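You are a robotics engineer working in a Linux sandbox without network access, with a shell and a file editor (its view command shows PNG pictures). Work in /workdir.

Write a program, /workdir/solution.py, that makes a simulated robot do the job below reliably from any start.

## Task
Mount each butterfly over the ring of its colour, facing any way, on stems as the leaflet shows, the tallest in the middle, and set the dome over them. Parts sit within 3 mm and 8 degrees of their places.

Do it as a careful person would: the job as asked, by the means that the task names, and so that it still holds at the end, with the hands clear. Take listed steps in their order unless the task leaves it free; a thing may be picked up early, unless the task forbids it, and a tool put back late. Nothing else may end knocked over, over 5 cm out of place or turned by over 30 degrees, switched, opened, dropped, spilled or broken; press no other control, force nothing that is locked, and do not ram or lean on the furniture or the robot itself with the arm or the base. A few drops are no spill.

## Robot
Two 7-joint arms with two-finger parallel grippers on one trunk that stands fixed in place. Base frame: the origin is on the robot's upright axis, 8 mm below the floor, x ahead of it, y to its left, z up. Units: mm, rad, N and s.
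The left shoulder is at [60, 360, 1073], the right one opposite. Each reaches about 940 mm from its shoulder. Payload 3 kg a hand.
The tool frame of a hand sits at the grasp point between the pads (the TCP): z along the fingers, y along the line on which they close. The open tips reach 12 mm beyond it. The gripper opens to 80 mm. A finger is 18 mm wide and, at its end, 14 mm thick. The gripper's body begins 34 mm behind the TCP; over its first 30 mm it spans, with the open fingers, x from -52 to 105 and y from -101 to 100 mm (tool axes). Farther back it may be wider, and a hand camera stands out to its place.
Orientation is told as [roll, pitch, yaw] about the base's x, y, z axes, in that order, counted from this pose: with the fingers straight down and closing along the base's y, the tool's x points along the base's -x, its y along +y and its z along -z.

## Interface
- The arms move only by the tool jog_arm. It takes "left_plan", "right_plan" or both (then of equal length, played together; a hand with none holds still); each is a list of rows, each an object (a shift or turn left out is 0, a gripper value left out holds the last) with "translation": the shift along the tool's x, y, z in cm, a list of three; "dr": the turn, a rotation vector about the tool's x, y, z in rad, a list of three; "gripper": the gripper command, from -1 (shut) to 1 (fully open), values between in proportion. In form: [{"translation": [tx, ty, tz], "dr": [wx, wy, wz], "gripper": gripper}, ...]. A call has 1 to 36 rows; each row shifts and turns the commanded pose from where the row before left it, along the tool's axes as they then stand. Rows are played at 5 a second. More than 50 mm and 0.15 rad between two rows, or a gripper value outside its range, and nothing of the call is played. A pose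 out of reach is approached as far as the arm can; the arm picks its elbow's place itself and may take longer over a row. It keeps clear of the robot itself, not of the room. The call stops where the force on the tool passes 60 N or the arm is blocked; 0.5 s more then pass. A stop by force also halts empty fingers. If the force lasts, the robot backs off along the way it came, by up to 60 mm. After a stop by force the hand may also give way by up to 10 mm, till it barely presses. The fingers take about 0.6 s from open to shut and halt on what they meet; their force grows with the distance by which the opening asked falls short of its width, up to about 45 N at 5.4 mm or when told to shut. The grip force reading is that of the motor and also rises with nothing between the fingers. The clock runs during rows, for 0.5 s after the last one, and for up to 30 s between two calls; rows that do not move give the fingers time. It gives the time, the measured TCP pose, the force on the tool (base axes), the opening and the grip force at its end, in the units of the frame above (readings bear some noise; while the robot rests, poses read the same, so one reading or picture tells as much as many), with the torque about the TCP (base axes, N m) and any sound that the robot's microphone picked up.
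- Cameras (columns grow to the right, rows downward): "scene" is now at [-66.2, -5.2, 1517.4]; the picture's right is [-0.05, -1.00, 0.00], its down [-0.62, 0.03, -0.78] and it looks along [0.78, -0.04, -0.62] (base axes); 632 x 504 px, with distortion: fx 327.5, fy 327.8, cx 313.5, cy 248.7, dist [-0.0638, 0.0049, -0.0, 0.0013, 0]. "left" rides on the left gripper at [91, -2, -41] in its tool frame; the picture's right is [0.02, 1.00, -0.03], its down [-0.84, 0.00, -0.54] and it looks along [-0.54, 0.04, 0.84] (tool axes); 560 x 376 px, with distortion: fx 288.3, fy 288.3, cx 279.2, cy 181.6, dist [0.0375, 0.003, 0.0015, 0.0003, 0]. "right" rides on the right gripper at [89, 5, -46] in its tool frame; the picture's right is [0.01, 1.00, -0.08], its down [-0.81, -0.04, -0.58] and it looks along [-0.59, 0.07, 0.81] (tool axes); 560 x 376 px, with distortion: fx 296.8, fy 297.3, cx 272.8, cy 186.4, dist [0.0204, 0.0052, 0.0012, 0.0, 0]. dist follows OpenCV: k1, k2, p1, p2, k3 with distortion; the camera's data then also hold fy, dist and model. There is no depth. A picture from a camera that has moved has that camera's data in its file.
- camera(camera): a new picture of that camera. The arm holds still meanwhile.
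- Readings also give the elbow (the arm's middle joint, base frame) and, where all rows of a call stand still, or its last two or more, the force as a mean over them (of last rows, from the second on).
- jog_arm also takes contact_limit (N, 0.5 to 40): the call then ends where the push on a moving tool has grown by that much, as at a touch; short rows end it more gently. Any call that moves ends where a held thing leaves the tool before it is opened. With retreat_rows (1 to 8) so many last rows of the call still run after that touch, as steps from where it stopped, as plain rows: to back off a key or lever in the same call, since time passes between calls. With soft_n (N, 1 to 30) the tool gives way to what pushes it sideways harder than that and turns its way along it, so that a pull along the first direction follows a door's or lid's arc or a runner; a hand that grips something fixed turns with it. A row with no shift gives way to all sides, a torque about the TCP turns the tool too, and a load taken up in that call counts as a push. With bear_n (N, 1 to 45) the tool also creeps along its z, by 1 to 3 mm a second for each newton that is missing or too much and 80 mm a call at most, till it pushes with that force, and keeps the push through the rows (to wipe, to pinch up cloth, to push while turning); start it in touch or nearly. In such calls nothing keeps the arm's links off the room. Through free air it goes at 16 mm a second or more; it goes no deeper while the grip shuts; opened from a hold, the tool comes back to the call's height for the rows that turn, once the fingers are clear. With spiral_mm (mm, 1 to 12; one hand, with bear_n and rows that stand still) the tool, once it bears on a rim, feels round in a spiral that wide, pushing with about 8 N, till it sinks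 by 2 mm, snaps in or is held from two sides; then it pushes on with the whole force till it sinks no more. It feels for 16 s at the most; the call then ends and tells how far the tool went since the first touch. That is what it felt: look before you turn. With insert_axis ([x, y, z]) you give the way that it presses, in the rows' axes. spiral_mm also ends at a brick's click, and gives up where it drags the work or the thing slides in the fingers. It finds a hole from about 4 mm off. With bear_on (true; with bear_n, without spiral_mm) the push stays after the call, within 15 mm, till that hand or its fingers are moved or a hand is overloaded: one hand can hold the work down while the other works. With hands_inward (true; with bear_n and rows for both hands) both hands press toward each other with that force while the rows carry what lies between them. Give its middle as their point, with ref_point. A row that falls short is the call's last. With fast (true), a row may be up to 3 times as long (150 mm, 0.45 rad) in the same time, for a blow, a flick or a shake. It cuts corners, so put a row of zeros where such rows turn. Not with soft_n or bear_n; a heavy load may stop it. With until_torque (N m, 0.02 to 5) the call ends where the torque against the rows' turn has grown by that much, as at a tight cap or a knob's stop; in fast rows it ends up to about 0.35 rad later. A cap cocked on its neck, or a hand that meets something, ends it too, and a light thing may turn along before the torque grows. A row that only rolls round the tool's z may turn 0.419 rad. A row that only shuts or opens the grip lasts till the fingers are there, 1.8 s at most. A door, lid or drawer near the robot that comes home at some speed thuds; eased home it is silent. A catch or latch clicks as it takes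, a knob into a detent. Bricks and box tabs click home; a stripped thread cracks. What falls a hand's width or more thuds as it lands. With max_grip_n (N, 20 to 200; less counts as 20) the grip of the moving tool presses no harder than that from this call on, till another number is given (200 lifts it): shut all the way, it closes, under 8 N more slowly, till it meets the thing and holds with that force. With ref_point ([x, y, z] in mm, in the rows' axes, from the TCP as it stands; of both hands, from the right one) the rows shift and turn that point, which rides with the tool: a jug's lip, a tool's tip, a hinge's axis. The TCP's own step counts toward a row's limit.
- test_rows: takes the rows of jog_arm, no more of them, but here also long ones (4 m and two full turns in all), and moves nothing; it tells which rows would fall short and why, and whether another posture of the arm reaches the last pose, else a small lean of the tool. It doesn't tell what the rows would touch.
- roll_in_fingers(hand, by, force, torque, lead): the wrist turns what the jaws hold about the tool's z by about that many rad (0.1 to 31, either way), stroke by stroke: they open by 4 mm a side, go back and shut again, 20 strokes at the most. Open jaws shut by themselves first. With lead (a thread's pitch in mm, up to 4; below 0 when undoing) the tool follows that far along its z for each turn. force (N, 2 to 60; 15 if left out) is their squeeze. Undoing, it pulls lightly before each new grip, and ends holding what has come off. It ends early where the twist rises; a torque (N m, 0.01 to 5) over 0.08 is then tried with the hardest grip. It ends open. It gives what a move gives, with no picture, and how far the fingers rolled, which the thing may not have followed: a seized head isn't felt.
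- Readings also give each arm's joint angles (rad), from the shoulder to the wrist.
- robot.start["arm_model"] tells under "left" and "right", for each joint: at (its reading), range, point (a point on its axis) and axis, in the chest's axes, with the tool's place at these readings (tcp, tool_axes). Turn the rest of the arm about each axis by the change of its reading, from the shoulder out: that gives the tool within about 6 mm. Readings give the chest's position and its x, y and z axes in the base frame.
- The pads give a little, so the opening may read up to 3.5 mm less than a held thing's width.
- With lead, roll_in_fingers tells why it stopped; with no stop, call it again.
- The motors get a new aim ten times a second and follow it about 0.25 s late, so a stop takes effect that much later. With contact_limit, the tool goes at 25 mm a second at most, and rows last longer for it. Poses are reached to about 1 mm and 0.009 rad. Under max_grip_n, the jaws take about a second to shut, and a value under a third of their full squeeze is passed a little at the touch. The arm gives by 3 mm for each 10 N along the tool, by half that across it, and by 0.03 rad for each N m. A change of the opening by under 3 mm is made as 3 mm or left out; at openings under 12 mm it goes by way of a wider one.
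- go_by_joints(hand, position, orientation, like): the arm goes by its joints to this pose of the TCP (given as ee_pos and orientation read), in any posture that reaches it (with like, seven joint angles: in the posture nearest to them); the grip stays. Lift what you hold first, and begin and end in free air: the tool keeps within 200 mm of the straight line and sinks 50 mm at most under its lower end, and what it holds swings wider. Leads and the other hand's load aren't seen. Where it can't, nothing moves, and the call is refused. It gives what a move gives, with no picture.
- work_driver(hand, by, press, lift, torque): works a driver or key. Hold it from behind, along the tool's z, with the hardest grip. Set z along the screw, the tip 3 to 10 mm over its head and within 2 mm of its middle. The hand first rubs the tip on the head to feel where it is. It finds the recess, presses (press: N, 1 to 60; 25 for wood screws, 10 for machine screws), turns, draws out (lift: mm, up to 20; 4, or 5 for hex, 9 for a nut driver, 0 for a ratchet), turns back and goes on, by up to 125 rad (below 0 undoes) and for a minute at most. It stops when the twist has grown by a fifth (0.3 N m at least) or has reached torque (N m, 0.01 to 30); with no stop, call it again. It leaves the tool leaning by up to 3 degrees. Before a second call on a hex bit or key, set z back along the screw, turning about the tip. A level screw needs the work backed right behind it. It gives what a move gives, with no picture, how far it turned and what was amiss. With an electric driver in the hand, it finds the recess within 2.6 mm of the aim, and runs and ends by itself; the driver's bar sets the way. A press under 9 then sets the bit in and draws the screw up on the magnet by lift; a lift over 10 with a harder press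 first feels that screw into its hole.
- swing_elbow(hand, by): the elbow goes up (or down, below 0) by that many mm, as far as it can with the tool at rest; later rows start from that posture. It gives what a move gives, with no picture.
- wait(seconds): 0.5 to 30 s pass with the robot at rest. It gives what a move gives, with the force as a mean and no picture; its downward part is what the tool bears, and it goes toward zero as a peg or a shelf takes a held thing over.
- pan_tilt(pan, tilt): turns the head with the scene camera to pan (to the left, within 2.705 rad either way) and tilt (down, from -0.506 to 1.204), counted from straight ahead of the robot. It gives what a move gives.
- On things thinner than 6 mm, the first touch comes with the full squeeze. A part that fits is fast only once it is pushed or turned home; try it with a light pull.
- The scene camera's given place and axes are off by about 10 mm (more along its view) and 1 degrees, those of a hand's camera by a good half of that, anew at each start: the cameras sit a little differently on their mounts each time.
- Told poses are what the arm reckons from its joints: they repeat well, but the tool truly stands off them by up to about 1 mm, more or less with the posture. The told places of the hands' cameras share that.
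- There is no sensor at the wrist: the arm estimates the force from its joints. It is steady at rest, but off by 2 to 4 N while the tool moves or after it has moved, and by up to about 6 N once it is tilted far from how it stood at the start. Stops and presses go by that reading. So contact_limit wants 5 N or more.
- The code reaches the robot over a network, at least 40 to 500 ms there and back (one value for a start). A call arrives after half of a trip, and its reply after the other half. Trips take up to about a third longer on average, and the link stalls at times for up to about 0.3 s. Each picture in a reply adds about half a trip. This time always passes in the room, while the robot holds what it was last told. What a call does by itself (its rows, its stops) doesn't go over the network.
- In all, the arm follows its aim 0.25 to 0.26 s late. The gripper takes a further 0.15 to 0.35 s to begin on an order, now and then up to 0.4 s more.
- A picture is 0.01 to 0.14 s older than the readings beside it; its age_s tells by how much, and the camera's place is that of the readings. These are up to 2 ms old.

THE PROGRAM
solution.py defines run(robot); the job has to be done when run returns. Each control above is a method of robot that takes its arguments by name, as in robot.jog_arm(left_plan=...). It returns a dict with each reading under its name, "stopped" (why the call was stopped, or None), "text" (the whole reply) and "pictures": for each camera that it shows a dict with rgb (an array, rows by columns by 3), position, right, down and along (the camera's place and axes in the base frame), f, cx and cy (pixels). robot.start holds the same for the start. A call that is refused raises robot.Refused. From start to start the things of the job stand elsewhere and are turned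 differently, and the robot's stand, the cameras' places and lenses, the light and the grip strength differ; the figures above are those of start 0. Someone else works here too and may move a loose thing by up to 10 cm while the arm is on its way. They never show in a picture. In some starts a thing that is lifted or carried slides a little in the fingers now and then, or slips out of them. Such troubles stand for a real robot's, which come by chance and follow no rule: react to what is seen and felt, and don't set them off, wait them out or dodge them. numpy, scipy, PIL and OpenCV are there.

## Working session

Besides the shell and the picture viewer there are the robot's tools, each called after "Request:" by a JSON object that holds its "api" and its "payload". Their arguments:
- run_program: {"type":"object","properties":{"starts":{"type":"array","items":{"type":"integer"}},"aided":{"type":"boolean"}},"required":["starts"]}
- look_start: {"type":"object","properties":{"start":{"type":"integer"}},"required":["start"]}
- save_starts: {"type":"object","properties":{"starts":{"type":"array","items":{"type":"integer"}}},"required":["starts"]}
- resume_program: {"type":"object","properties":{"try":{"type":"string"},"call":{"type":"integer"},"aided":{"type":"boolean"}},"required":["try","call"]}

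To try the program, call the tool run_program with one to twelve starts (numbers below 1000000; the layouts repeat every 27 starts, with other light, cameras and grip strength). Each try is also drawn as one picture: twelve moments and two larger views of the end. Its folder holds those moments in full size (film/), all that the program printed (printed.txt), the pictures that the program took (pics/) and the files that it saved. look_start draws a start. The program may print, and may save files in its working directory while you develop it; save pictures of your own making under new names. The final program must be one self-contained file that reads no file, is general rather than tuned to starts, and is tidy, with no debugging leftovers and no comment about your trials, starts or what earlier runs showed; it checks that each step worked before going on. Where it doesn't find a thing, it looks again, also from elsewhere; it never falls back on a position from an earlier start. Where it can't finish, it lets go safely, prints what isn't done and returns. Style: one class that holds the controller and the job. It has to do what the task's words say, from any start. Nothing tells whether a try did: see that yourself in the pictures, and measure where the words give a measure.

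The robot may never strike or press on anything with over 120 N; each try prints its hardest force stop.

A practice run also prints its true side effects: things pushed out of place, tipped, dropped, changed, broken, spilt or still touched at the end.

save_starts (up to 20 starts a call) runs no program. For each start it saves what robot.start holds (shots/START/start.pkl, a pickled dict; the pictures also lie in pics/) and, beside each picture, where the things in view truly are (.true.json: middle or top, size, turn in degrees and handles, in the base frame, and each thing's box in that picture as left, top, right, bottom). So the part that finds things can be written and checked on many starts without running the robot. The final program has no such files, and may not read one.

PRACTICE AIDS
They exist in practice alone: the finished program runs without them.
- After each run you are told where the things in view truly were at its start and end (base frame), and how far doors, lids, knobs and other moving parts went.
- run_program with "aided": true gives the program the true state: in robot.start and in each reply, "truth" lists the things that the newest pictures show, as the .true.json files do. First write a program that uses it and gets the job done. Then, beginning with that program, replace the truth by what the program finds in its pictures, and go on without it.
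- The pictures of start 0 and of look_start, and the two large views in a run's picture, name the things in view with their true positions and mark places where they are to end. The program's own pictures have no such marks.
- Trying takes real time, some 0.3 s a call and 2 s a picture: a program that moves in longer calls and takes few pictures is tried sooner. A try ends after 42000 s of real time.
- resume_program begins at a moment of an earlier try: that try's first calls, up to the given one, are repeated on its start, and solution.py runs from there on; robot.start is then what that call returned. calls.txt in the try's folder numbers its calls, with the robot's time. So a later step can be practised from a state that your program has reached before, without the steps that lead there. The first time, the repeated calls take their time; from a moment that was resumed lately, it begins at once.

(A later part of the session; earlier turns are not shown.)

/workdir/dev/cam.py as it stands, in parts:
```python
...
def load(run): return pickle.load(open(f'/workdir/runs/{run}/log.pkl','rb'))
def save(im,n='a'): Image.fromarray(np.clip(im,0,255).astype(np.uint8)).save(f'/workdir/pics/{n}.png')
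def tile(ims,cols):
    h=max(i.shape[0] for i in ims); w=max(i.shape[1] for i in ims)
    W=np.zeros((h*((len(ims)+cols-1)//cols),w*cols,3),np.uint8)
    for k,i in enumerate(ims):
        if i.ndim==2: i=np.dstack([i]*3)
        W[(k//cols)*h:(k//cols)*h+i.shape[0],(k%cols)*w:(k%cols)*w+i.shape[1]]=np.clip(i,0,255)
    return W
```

```bash
cd /workdir; ls; ls dev runs | head -80; cat dev/base.py dev/cam.py
```

```text
dev
pics
runs
shots
solution.py
start0
tab.py
dev:
__pycache__
base.py
cam.py
mont.py
show.py
t1.py
t2.py
t3.py
truth.py

runs:
002_start1
005_start21
006_start21
007_start21
008_start21
009_start21
010_start0
010_start1
010_start15
010_start23
010_start3
010_start7
011_start0
011_start1
011_start11
011_start15
011_start20
011_start22
011_start23
011_start3
011_start7
011_start8
import numpy as np, cv2, pickle, os, time
from scipy.spatial.transform import Rotation as Rot
R0=np.diag([-1.,1.,-1.])
SH={'left':np.array([60,360,1073.]),'right':np.array([60,-360,1073.])}
def Rz(a): return Rot.from_rotvec([0,0,a]).as_matrix()
def Ry(a): return Rot.from_rotvec([0,a,0]).as_matrix()
def tool(yaw,tilt):
    "tilt>0 raises the camera"
    return Rz(yaw)@Ry(tilt)@R0
class Base:
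    def __init__(s,robot):
        s.r=robot; s.last=robot.start; s.n=0; s.log=[]; s.v=True
    def pose(s,h):
        return np.array(s.last[h+'_ee_pos'],float), Rot.from_euler('xyz',s.last[h+'_orientation']).as_matrix()@R0
    def split(s,h,p,R):
        z=-R[:,2]; ax=np.cross([0,0,1],z); n=np.linalg.norm(ax)
        lean=ax/n*np.arctan2(n,z[2]) if n>1e-9 else np.zeros(3)
        M=Rot.from_rotvec(-lean).as_matrix()@R@R0
        yaw=np.arctan2(M[1,0],M[0,0]); d=p-SH[h]
        mid=np.arctan2(d[1],d[0])+(np.pi/4 if h=='right' else -np.pi/4)
        return np.r_[lean[:2],mid+(yaw-mid+np.pi)%(2*np.pi)-np.pi]
    def rows(s,h,p,R,p1,R1,step=45,ang=0.14,grip=None):
        a,b=s.split(h,p,R),s.split(h,p1,R1)
        n=max(1,int(np.ceil(max(np.linalg.norm(p1-p)/step,(np.linalg.norm((b-a)[:2])+abs(b[2]-a[2]))/ang))))
        out=[]
        for i in range(n):
            c=a+(b-a)*(i+1)/n
            Rn=Rot.from_rotvec([c[0],c[1],0]).as_matrix()@Rz(c[2])@R0
            row={'translation':(R.T@(p1-p)/n/10).tolist(),'dr':Rot.from_matrix(R.T@Rn).as_rotvec().tolist()}
            if grip is not None: row['gripper']=grip/40-1
            out.append(row);R=Rn
        return out
    def move(s,h,p1,R1=None,step=45,grip=None,still=0,**k):
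        p,R=s.pose(h); p1=np.array(p1,float)
        if R1 is None: R1=R
        rows=s.rows(h,p,R,p1,R1,step,grip=grip)+[{}]*still
        for i in range(0,len(rows),36):
            s.last=s.r.jog_arm(**{h+'_plan':rows[i:i+36]},**k)
            if s.last['stopped']: break
        p,R=s.pose(h)
        if s.v: print(h[0],p1.round(1),'err',(p-p1).round(1),np.round(Rot.from_matrix(R@R1.T).as_rotvec()*1000).astype(int),s.last['stopped'],'F',s.last[h+'_wrist_force'],'t',s.last['clock'])
    def grip(s,h,w,**k):
        s.last=s.r.jog_arm(**{h+'_plan':[{'gripper':w/40-1}]},**k)
        print('grip',w,s.last[h+'_width'],s.last[h+'_finger_force'],s.last[h+'_ee_pos'],s.last[h+'_wrist_force'],s.last['stopped'],s.last['clock'])
    def pic(s,c,tag=''):
        r=s.r.camera(camera=c); s.rep=r
        d=dict(r['pictures'][c]); d['cam']=c; d['tag']=tag; d['read']={k:v for k,v in s.last.items() if k not in('pictures','text','arm_model')}; d['truth']=r.get('truth')
        s.log.append(d); pickle.dump(s.log,open('log.pkl','wb'))
        return d
    def look(s,h,target,yaw,tilt,dist,tag='',off=(0,0)):
        R=tool(yaw,tilt); c=np.array([90,0,-43.]); a=np.array([-0.56,0,0.83])
        p=np.array(target,float)-R@(c+a*dist+off[0]*np.array([0,1,0])+off[1]*np.array([-.83,0,-.56]))
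        s.move(h,p,R,still=1); return s.pic(h,tag)
import numpy as np, cv2, pickle
from scipy.spatial.transform import Rotation as Rot
from PIL import Image
R0=np.diag([-1.,1.,-1.])
def toolpose(rd,h): return np.array(rd[h+'_ee_pos'],float), Rot.from_euler('xyz',rd[h+'_orientation']).as_matrix()@R0
class V:
    def __init__(s,d,corr=None):
        s.d=d; s.rgb=d['rgb']; s.p0=np.array(d['position'],float)
        M=np.array([d['right'],d['down'],d['along']]).T; u,_,v=np.linalg.svd(M); s.R0=u@v
        s.K=np.array([[d['f'],0,d['cx']],[0,d['fy'],d['cy']],[0,0,1]]); s.dist=np.array(d['dist'],float)
        s.set(np.zeros(6) if corr is None else corr)
    def set(s,c):
        s.p=s.p0+s.R0@c[:3]; s.R=s.R0@Rot.from_rotvec(c[3:6]).as_matrix()
    def proj(s,X):
        q=(np.asarray(X,float)-s.p)@s.R; z=np.maximum(q[...,2],1e-3); x=q[...,0]/z; y=q[...,1]/z
        k1,k2,p1,p2,k3=s.dist; r2=np.minimum(x*x+y*y,2.5); k=1+r2*(k1+r2*k2)
        return np.stack([s.K[0,0]*(x*k+2*p1*x*y+p2*(r2+2*x*x))+s.K[0,2], s.K[1,1]*(y*k+p1*(r2+2*y*y)+2*p2*x*y)+s.K[1,2]],-1)
    def ray(s,uv):
        n=cv2.undistortPoints(np.asarray(uv,float).reshape(-1,1,2),s.K,s.dist).reshape(-1,2)
        d=np.c_[n,np.ones(len(n))]@s.R.T; return d/np.linalg.norm(d,axis=1)[:,None]
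    def onz(s,uv,z):
        d=s.ray(uv); return s.p+d*((z-s.p[2])/d[:,2])[:,None]
    def plane(s,o,a,b,ra,rb,res):
        "picture of the plane o+u*a+v*b, u to right, v up"
        u=np.arange(ra[0],ra[1],res); v=np.arange(rb[1],rb[0],-res)
        X=np.array(o,float)+u[None,:,None]*np.array(a,float)+v[:,None,None]*np.array(b,float)
        m=s.proj(X).astype(np.float32)
        return cv2.remap(s.rgb,m[...,0],m[...,1],cv2.INTER_CUBIC)
def grid(im,ra,rb,res,step):
    im=im.copy(); o=im.copy()
    for u in np.arange(np.ceil(ra[0]/step)*step,ra[1],step):
        x=int(round((u-ra[0])/res)); cv2.line(o,(x,0),(x,im.shape[0]),(0,255,255),1); cv2.putText(im,f'{u:g}',(x+2,12),0,.4,(0,255,255));cv2.putText(o,f'{u:g}',(x+2,12),0,.4,(0,255,255))
    for v in np.arange(np.ceil(rb[0]/step)*step,rb[1],step):
        y=int(round((rb[1]-v)/res)); cv2.line(o,(0,y),(im.shape[1],y),(0,255,255),1); cv2.putText(im,f'{v:g}',(2,y-2),0,.4,(0,255,255));cv2.putText(o,f'{v:g}',(2,y-2),0,.4,(0,255,255))
    return cv2.addWeighted(im,.65,o,.35,0)
def load(run): return pickle.load(open(f'/workdir/runs/{run}/log.pkl','rb'))
def save(im,n='a'): Image.fromarray(np.clip(im,0,255).astype(np.uint8)).save(f'/workdir/pics/{n}.png')
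def tile(ims,cols):
    h=max(i.shape[0] for i in ims); w=max(i.shape[1] for i in ims)
    W=np.zeros((h*((len(ims)+cols-1)//cols),w*cols,3),np.uint8)
    for k,i in enumerate(ims):
        if i.ndim==2: i=np.dstack([i]*3)
        W[(k//cols)*h:(k//cols)*h+i.shape[0],(k%cols)*w:(k%cols)*w+i.shape[1]]=np.clip(i,0,255)
    return W
```

View /workdir/pics/a.png

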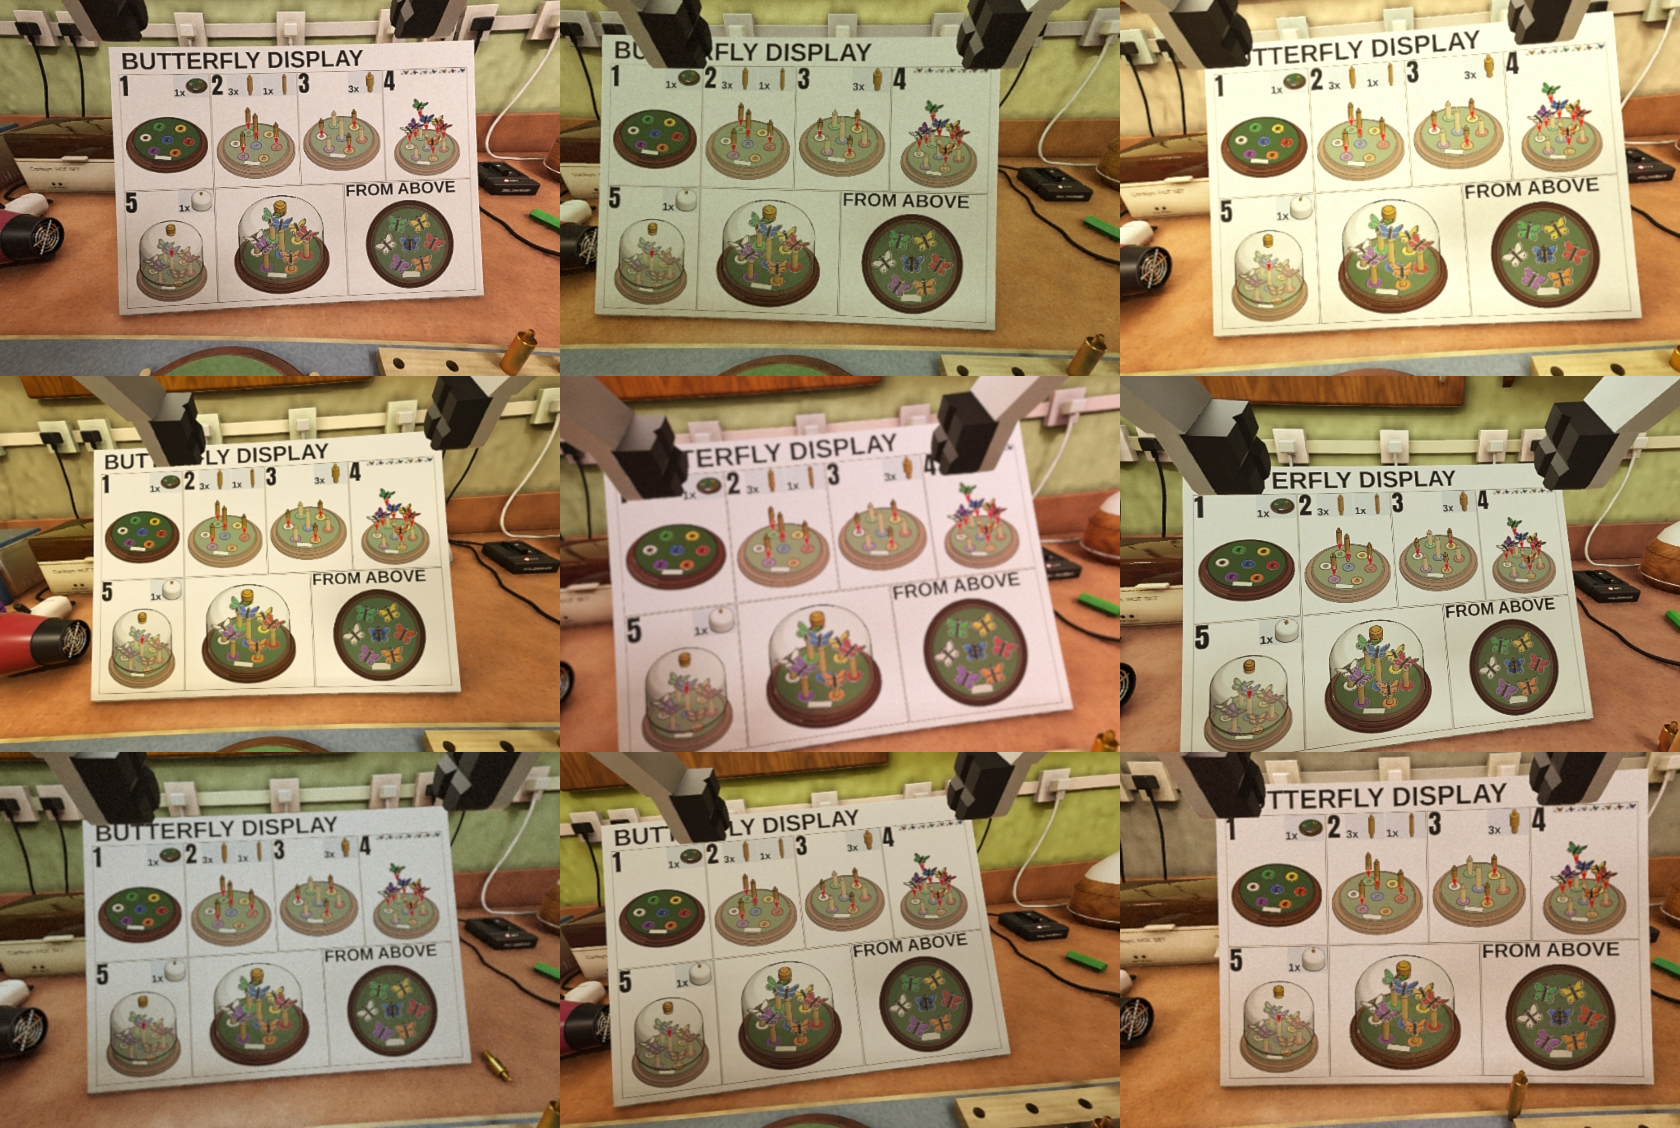

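```bash
cd /workdir; cat solution.py; cat dev/show.py dev/truth.py dev/t3.py dev/t1.py; python dev/show.py 011_start15 stem,high,cal 3 1
```

```text
import sys; sys.path.insert(0,'/workdir/dev')
from base import *
from cam import V
src=open('/workdir/dev/t3.py').read().split('for s in range(1,28)')[0]; exec(src)
def run(robot):
    b=Base(robot); b.v=False
    t0=time.time()
    rows={}
    for h,y in (('left',600),('right',-600)):
        p,R=b.pose(h); rows[h]=b.rows(h,p,R,np.array([300,y,1180.]),tool(0,0))
    n=max(map(len,rows.values()))
    b.last=robot.jog_arm(**{h+'_plan':r+[{}]*(n-len(r)) for h,r in rows.items()})
    d=b.pic('scene','scene')
    st=int(os.getcwd().split('start')[-1])%27
    TT=[t for s in (st,st+27,{2:1001}.get(st,0+st)) for t in things(s) if 'plinth' in t['name']]
    if TT: P=np.array(TT[0]['centre']); P[2]=TT[0]['foot_top_z'][0]; a=np.radians(TT[0]['yaw']+90)
    else:
        v=V(d); f=find(v); P=v.onz(v.proj(np.array(f[2:5])),855)[0]; P[2]=832; a=np.radians(f[5])
    def view(h,rel,head,dip,dist,tag):
        tg=P+Rz(a)@np.array(rel,float); yaw=a+head
        c=tg-dist*np.array([np.cos(yaw)*np.cos(dip),np.sin(yaw)*np.cos(dip),-np.sin(dip)])
        R=tool(yaw,dip-0.98-0.1)
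        b.move(h,c-R@np.array([88,0,-44.]),R,still=1); b.pic(h,tag)
    view('left',(0,0,20),-0.1,0.85,380,'high')
    view('left',(0,290,60),0.1,0.95,300,'high')
    view('left',(0,250,60),-0.9,0.95,300,'high')
    view('left',(170,-40,100),0,0.6,280,'leaf')
    view('left',(0,0,20),-1.3,0.95,270,'cal')
    view('left',(0,0,20),0.6,0.8,230,'cal')
    p,R=b.pose('left'); b.move('left',p+[-50,0,100],R)
    b.move('left',[400,600,1180],tool(0,0))
    view('right',(30,-200,0),0.7,0.75,270,'stem')
    view('right',(30,-150,0),0,0.7,270,'stem')
    view('right',(30,-360,0),0,0.7,270,'stem')
    view('right',(30,-330,0),-0.7,0.75,270,'stem')
    view('right',(0,-350,0),1.57,1.0,270,'stem')
    print(round(time.time()-t0),b.last['clock'])
import sys,pickle
from PIL import Image, ImageDraw
# show.py run tag cols scale [first last]
run,tag,cols,sc=sys.argv[1],sys.argv[2],int(sys.argv[3]),float(sys.argv[4])
L=pickle.load(open(f'runs/{run}/log.pkl','rb'))
L=[(i,d) for i,d in enumerate(L) if d['tag'] in tag.split(',') or tag=='all']
if len(sys.argv)>5: L=L[int(sys.argv[5]):int(sys.argv[6])]
ims=[Image.fromarray(d['rgb']) for i,d in L]
ims=[i.resize((int(i.width*sc),int(i.height*sc)),Image.LANCZOS) for i in ims]
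w=max(i.width for i in ims);h=max(i.height for i in ims)
W=Image.new('RGB',(w*cols,h*((len(ims)+cols-1)//cols)))
for k,i in enumerate(ims):
    ImageDraw.Draw(i).text((3,3),f"{L[k][0]} {L[k][1]['tag']}",fill=(0,255,255))
    W.paste(i,((k%cols)*w,(k//cols)*h))
W.save('pics/a.png')
import json,glob,numpy as np
def things(s):
    T={}
    for f in glob.glob(f'/workdir/shots/{s}/pics/*.true.json'):
        for t in json.load(open(f))['things']:
            if 'size' in t: T[(t['name'],tuple(t['centre']))]=t
    return list(T.values())
if __name__=='__main__':
    np.set_printoptions(suppress=True,precision=2,linewidth=170)
    D={};rel=[]
    for s in range(1,28):
        T=things(s); g=lambda n:[t for t in T if n in t['name']]
        dm=g('dome')[0]; sc=(dm['size'][0]+dm['size'][2])/(169.2+143.9)
        if g('plinth'): sc=(g('plinth')[0]['size'][0]+dm['size'][0]+dm['size'][2])/(188+169.2+143.9)
        for t in T: D.setdefault(t['name'],[]).append(np.array(t['size'])/sc)
        if not g('plinth'): continue
        P=g('plinth')[0]; top=P['foot_top_z'][1]; foot=P['foot_top_z'][0]
        D.setdefault('flyfoot-mat',[]).append([(g('enamel')[0]['foot_top_z'][0]-foot)/sc])
        a=np.radians(P['yaw']+90); R=np.array([[np.cos(a),-np.sin(a)],[np.sin(a),np.cos(a)]])
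        f=lambda t:(np.array(t['centre'][:2])-P['centre'][:2])@R/sc
        print(s,round(sc,3),round(np.degrees(a)),'dome',f(dm).round().astype(int),' '.join(f"{t['name'][0]}({f(t)[0]:.0f},{f(t)[1]:.0f},{t['foot_top_z'][0]-foot:.0f})" for t in g('stem')))
        B=np.array(sorted([f(t).tolist() for t in g('enamel')],key=lambda x:x[1]))
        if len(B)==7: rel.append(B)
    for k,v in D.items(): print(k,np.mean(v,0),np.std(v,0))
    print(np.mean(rel,0).T,np.std(rel,0).T)
    for s in (15,42,69,23,50,77):
        print([t for t in things(s) if t['tilt']==90])
from cam import *
from truth import things
import time,glob
def feat(rgb):
    f=rgb.astype(np.float32); s=f.sum(-1)+60
    return np.stack([np.clip(4*(2*f[...,1]-f[...,0]-f[...,2])/s,-.6,1),np.clip(4*(f[...,1]-f[...,0])/s,-.6,.3),np.log(f.max(-1)+30)*.8],-1)
def template(a,res):
    g=np.arange(-93,93.1,res/3); X,Y=np.meshgrid(g,g,indexing='ij'); r=np.hypot(X,Y)
    im=np.zeros(r.shape+(3,),np.float32)+(75,40,30); im[r<76.5]=(100,135,70)
    for c in [0]+[50*np.exp(1j*(a+np.radians(30+60*k))) for k in range(6)]:
        d=abs(X+1j*Y-c); im[d<13]=(205,190,180); im[d<5]=(40,30,20)
    im=cv2.GaussianBlur(im,(0,0),2)[::3,::3]; m=r[::3,::3]<90
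    t=feat(im); t-=t[m].mean(0); t[~m]=0
    return t/np.linalg.norm(t),m.astype(np.float32)
T=[template(a,3) for a in np.radians(np.arange(-30,30,10))]
def find(v):
    best=(-1,)
    for z in range(700,1001,50):
        F=feat(v.plane([0,0,z],[0,1,0],[-1,0,0],(-800,800),(-1200,-300),3))
        m=T[0][1]; n=m.sum()
        var=cv2.filter2D((F**2).sum(-1),-1,m)-(cv2.filter2D(F,-1,m)**2).sum(-1)/n
        h=len(m)//2; sd=np.sqrt(np.maximum(var,0)+.05*n)[h:-h,h:-h]
        for k,(t,m) in enumerate(T):
            S=cv2.matchTemplate(F,t,cv2.TM_CCORR)/sd
            i,j=np.unravel_index(S.argmax(),S.shape)
            if S[i,j]>best[0]:
                S2=S.copy(); S2[max(i-15,0):i+15,max(j-15,0):j+15]=0
                best=(S[i,j],S2.max(),300+3*(i+h),-800+3*(j+h),z,k*10-30)
    return best
for s in range(1,28):
    P=[t for t in things(s) if 'plinth' in t['name']]
    v=V(pickle.load(open(f'../shots/{s}/start.pkl','rb'))['pictures']['scene'])
    import json
    if not any('plinth' in t['name'] for t in json.load(open(f'../shots/{s}/pics/000_scene.true.json'))['things']): continue
    t=time.time(); b=find(v); print(s,np.round(b,2).tolist(),P[0]['centre'],P[0]['yaw']+90,round(time.time()-t,1))
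from cam import *
from scipy.optimize import least_squares
np.set_printoptions(suppress=True,precision=2,linewidth=170)
L=load('007_start21')
Vs=[V(d) for d in L if d['tag']=='plinth']
def rings(q):
    x,y,z,a,s=q
    t=a+np.radians([30,90,150,210,270,330])
    return np.vstack([[x,y,z],np.c_[x+48*s*np.cos(t),y+48*s*np.sin(t),np.full(6,z)]])
def measure(v,c):
    g=v.rgb.astype(np.float32).mean(2); c=c.copy()
    t=np.linspace(0,2*np.pi,40,endpoint=False); n=np.c_[np.cos(t),np.sin(t),0*t]
    for span in (4,2.5,1.8):
        r=np.linspace(12.4-span,12.4+span,41)
        m=v.proj(c+n[:,None]*r[None,:,None]).astype(np.float32)
        if m.min()<1 or m[...,0].max()>558 or m[...,1].max()>374: return None
        P=cv2.remap(g,m[...,0],m[...,1],cv2.INTER_CUBIC); P=cv2.GaussianBlur(P,(7,1),1.5)
        k=np.clip(P.argmin(1),1,39); i=np.arange(40); a,b,cc=P[i,k-1],P[i,k],P[i,k+1]
        rr=r[k]+(r[1]-r[0])*np.clip(.5*(a-cc)/np.maximum(a-2*b+cc,1e-6),-1,1)
        A=np.c_[n[:,:2],np.ones(40)]; w=np.ones(40)
        for _ in range(6):
            x=np.linalg.lstsq(A*w[:,None],rr*w,rcond=None)[0]; e=rr-A@x; w=1/np.sqrt(1+(e/.2)**2)
        c[:2]+=x[:2]
    if np.mean(abs(e)<.4)<.9: return None
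    return v.proj(c)
q0=np.array([657,166.5,864,0,.99]); x=np.r_[q0,np.zeros(6)]
for it in range(2):
    M=[(v,k,measure(v,c)) for v in Vs for k,c in enumerate(rings(x[:5]))]; M=[m for m in M if m[2] is not None]
    def res(x,M):
        for v in Vs: v.set(x[5:])
        R=rings(x[:5]); return np.r_[np.concatenate([v.proj(R[k])-u for v,k,u in M]),x[5:8]/20,x[8:]/.03]
    r=least_squares(res,x,args=(M,),x_scale='jac'); x=r.x
    print(len(M),x[:3],x[3:5].tolist(),x[5:8],x[8:]*1000,r.fun.std())
res(x,M)
for v in Vs:
    e=np.array([v.proj(rings(x[:5])[k])-u for w,k,u in M if w is v]); print(len(e),e.mean(0),e.std(0), 'cam in tool',(lambda p,R:(R.T@(v.p0-p),Rot.from_matrix(R.T@v.R0).as_rotvec()*1000))(*toolpose(v.d['read'],'left')))
for sub in [(0,2,4,7),(1,5,8,10),(0,4,7),(3,2,6,11),(7,8,9,10,11)]:
    r=least_squares(res,x,args=([m for m in M if any(m[0] is Vs[i] for i in sub)],),x_scale='jac'); y=r.x; print(sub,y[:3],y[4].round(4),y[5:8],y[8:]*1000,r.fun.std())
```

View /workdir/pics/a.png

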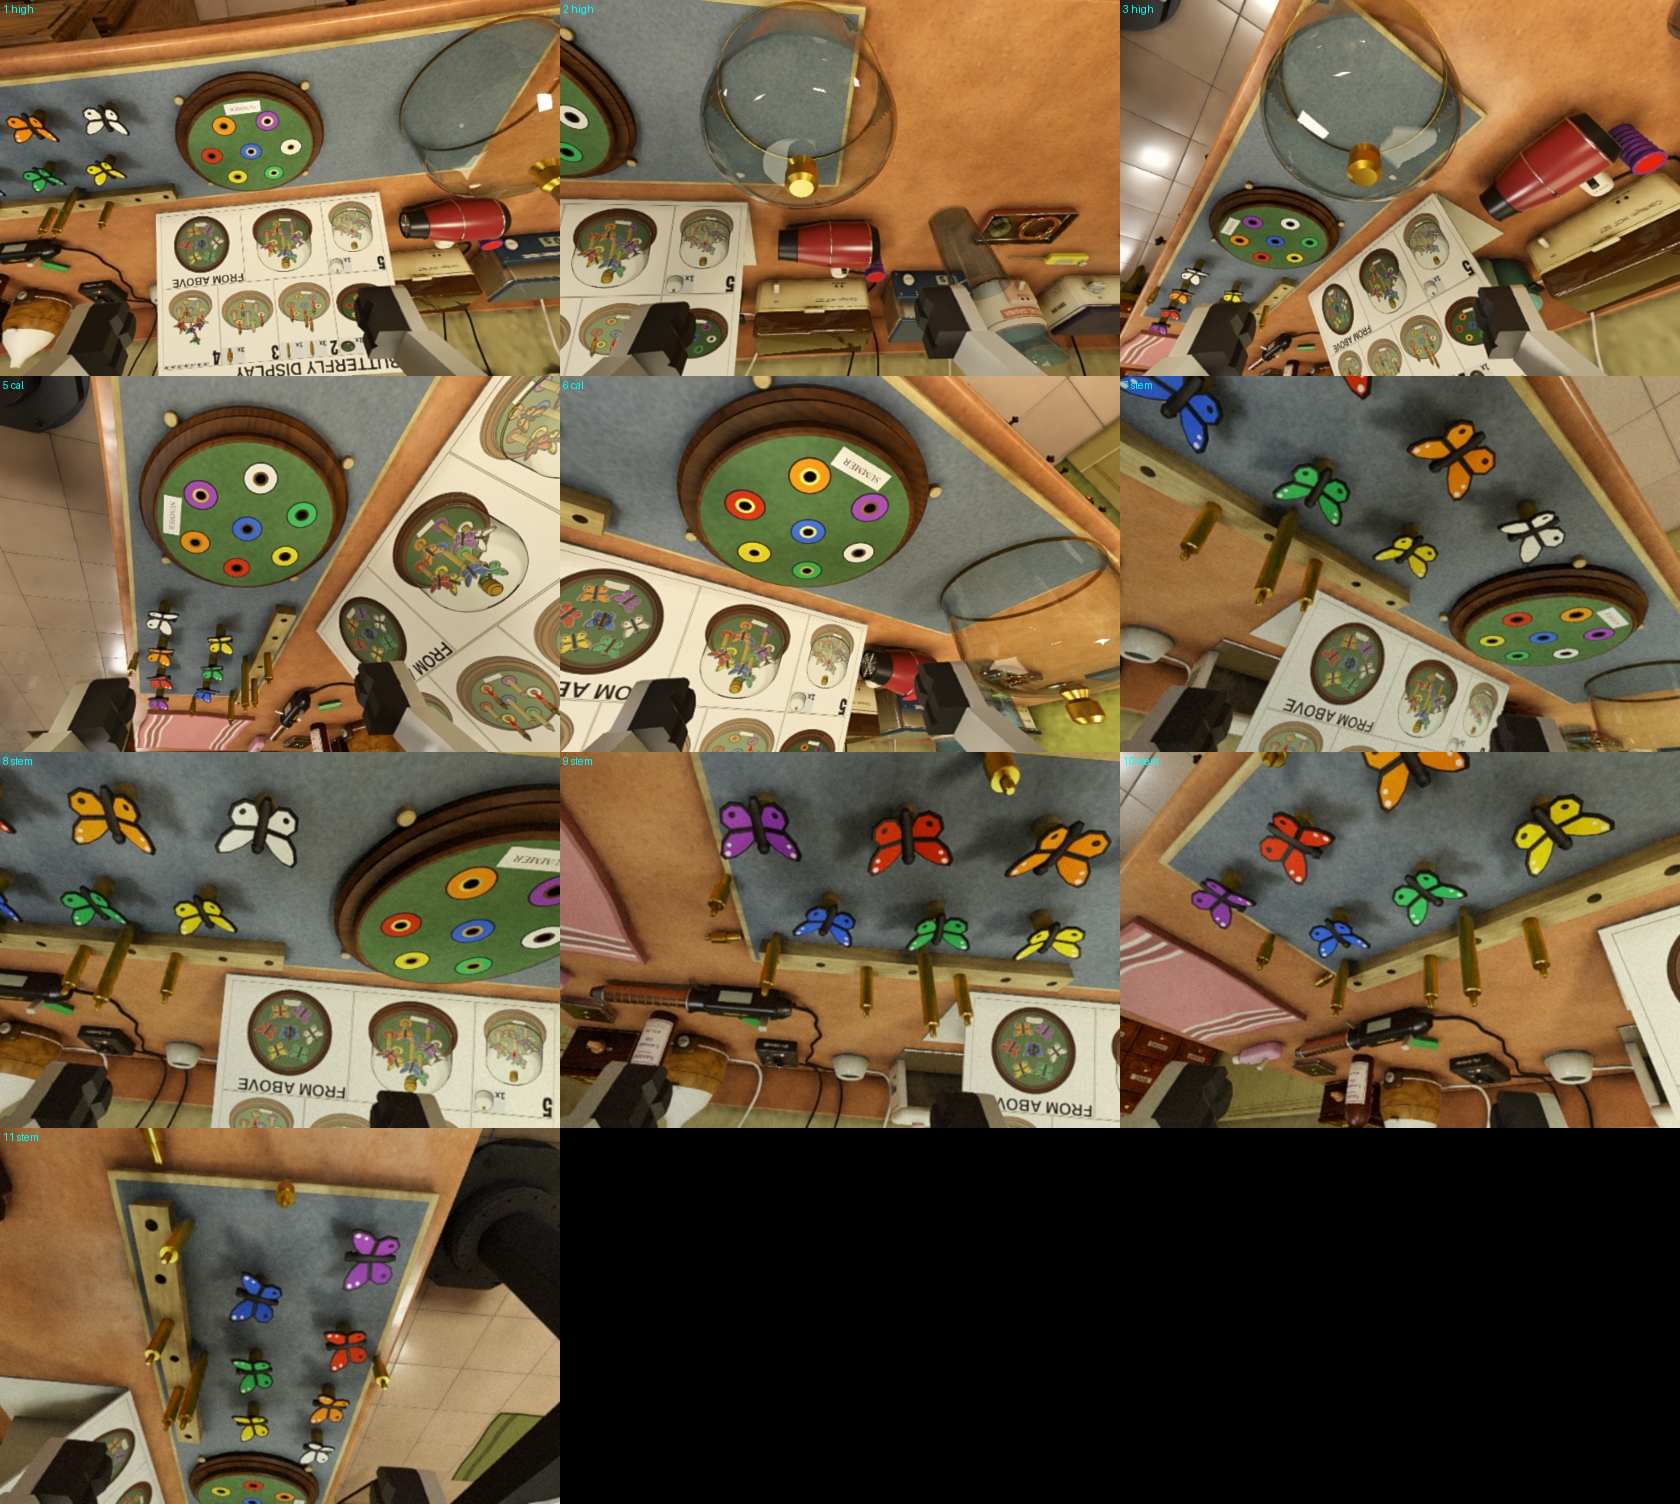

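```bash
cd /workdir/dev; cat > t4.py <<'E'
from cam import *
ims=[]
for s in (0,1,3,7,8,11,20,22,23):
    L=[d for d in load(f'011_start{s}') if d['tag']=='stem']
    d=L[2 if s%2 else 3]; f=cv2.GaussianBlur(d['rgb'].astype(np.float32),(0,0),.6)
    R,G,B=f[...,0],f[...,1],f[...,2]
    y=(np.minimum(G,R)-B)/(G+B+20)
    ims+= [d['rgb'][60:330,60:480],np.clip(y*300,0,255)[60:330,60:480]]
save(tile(ims,4))
E
python t4.py
```

```text
(no output)
```

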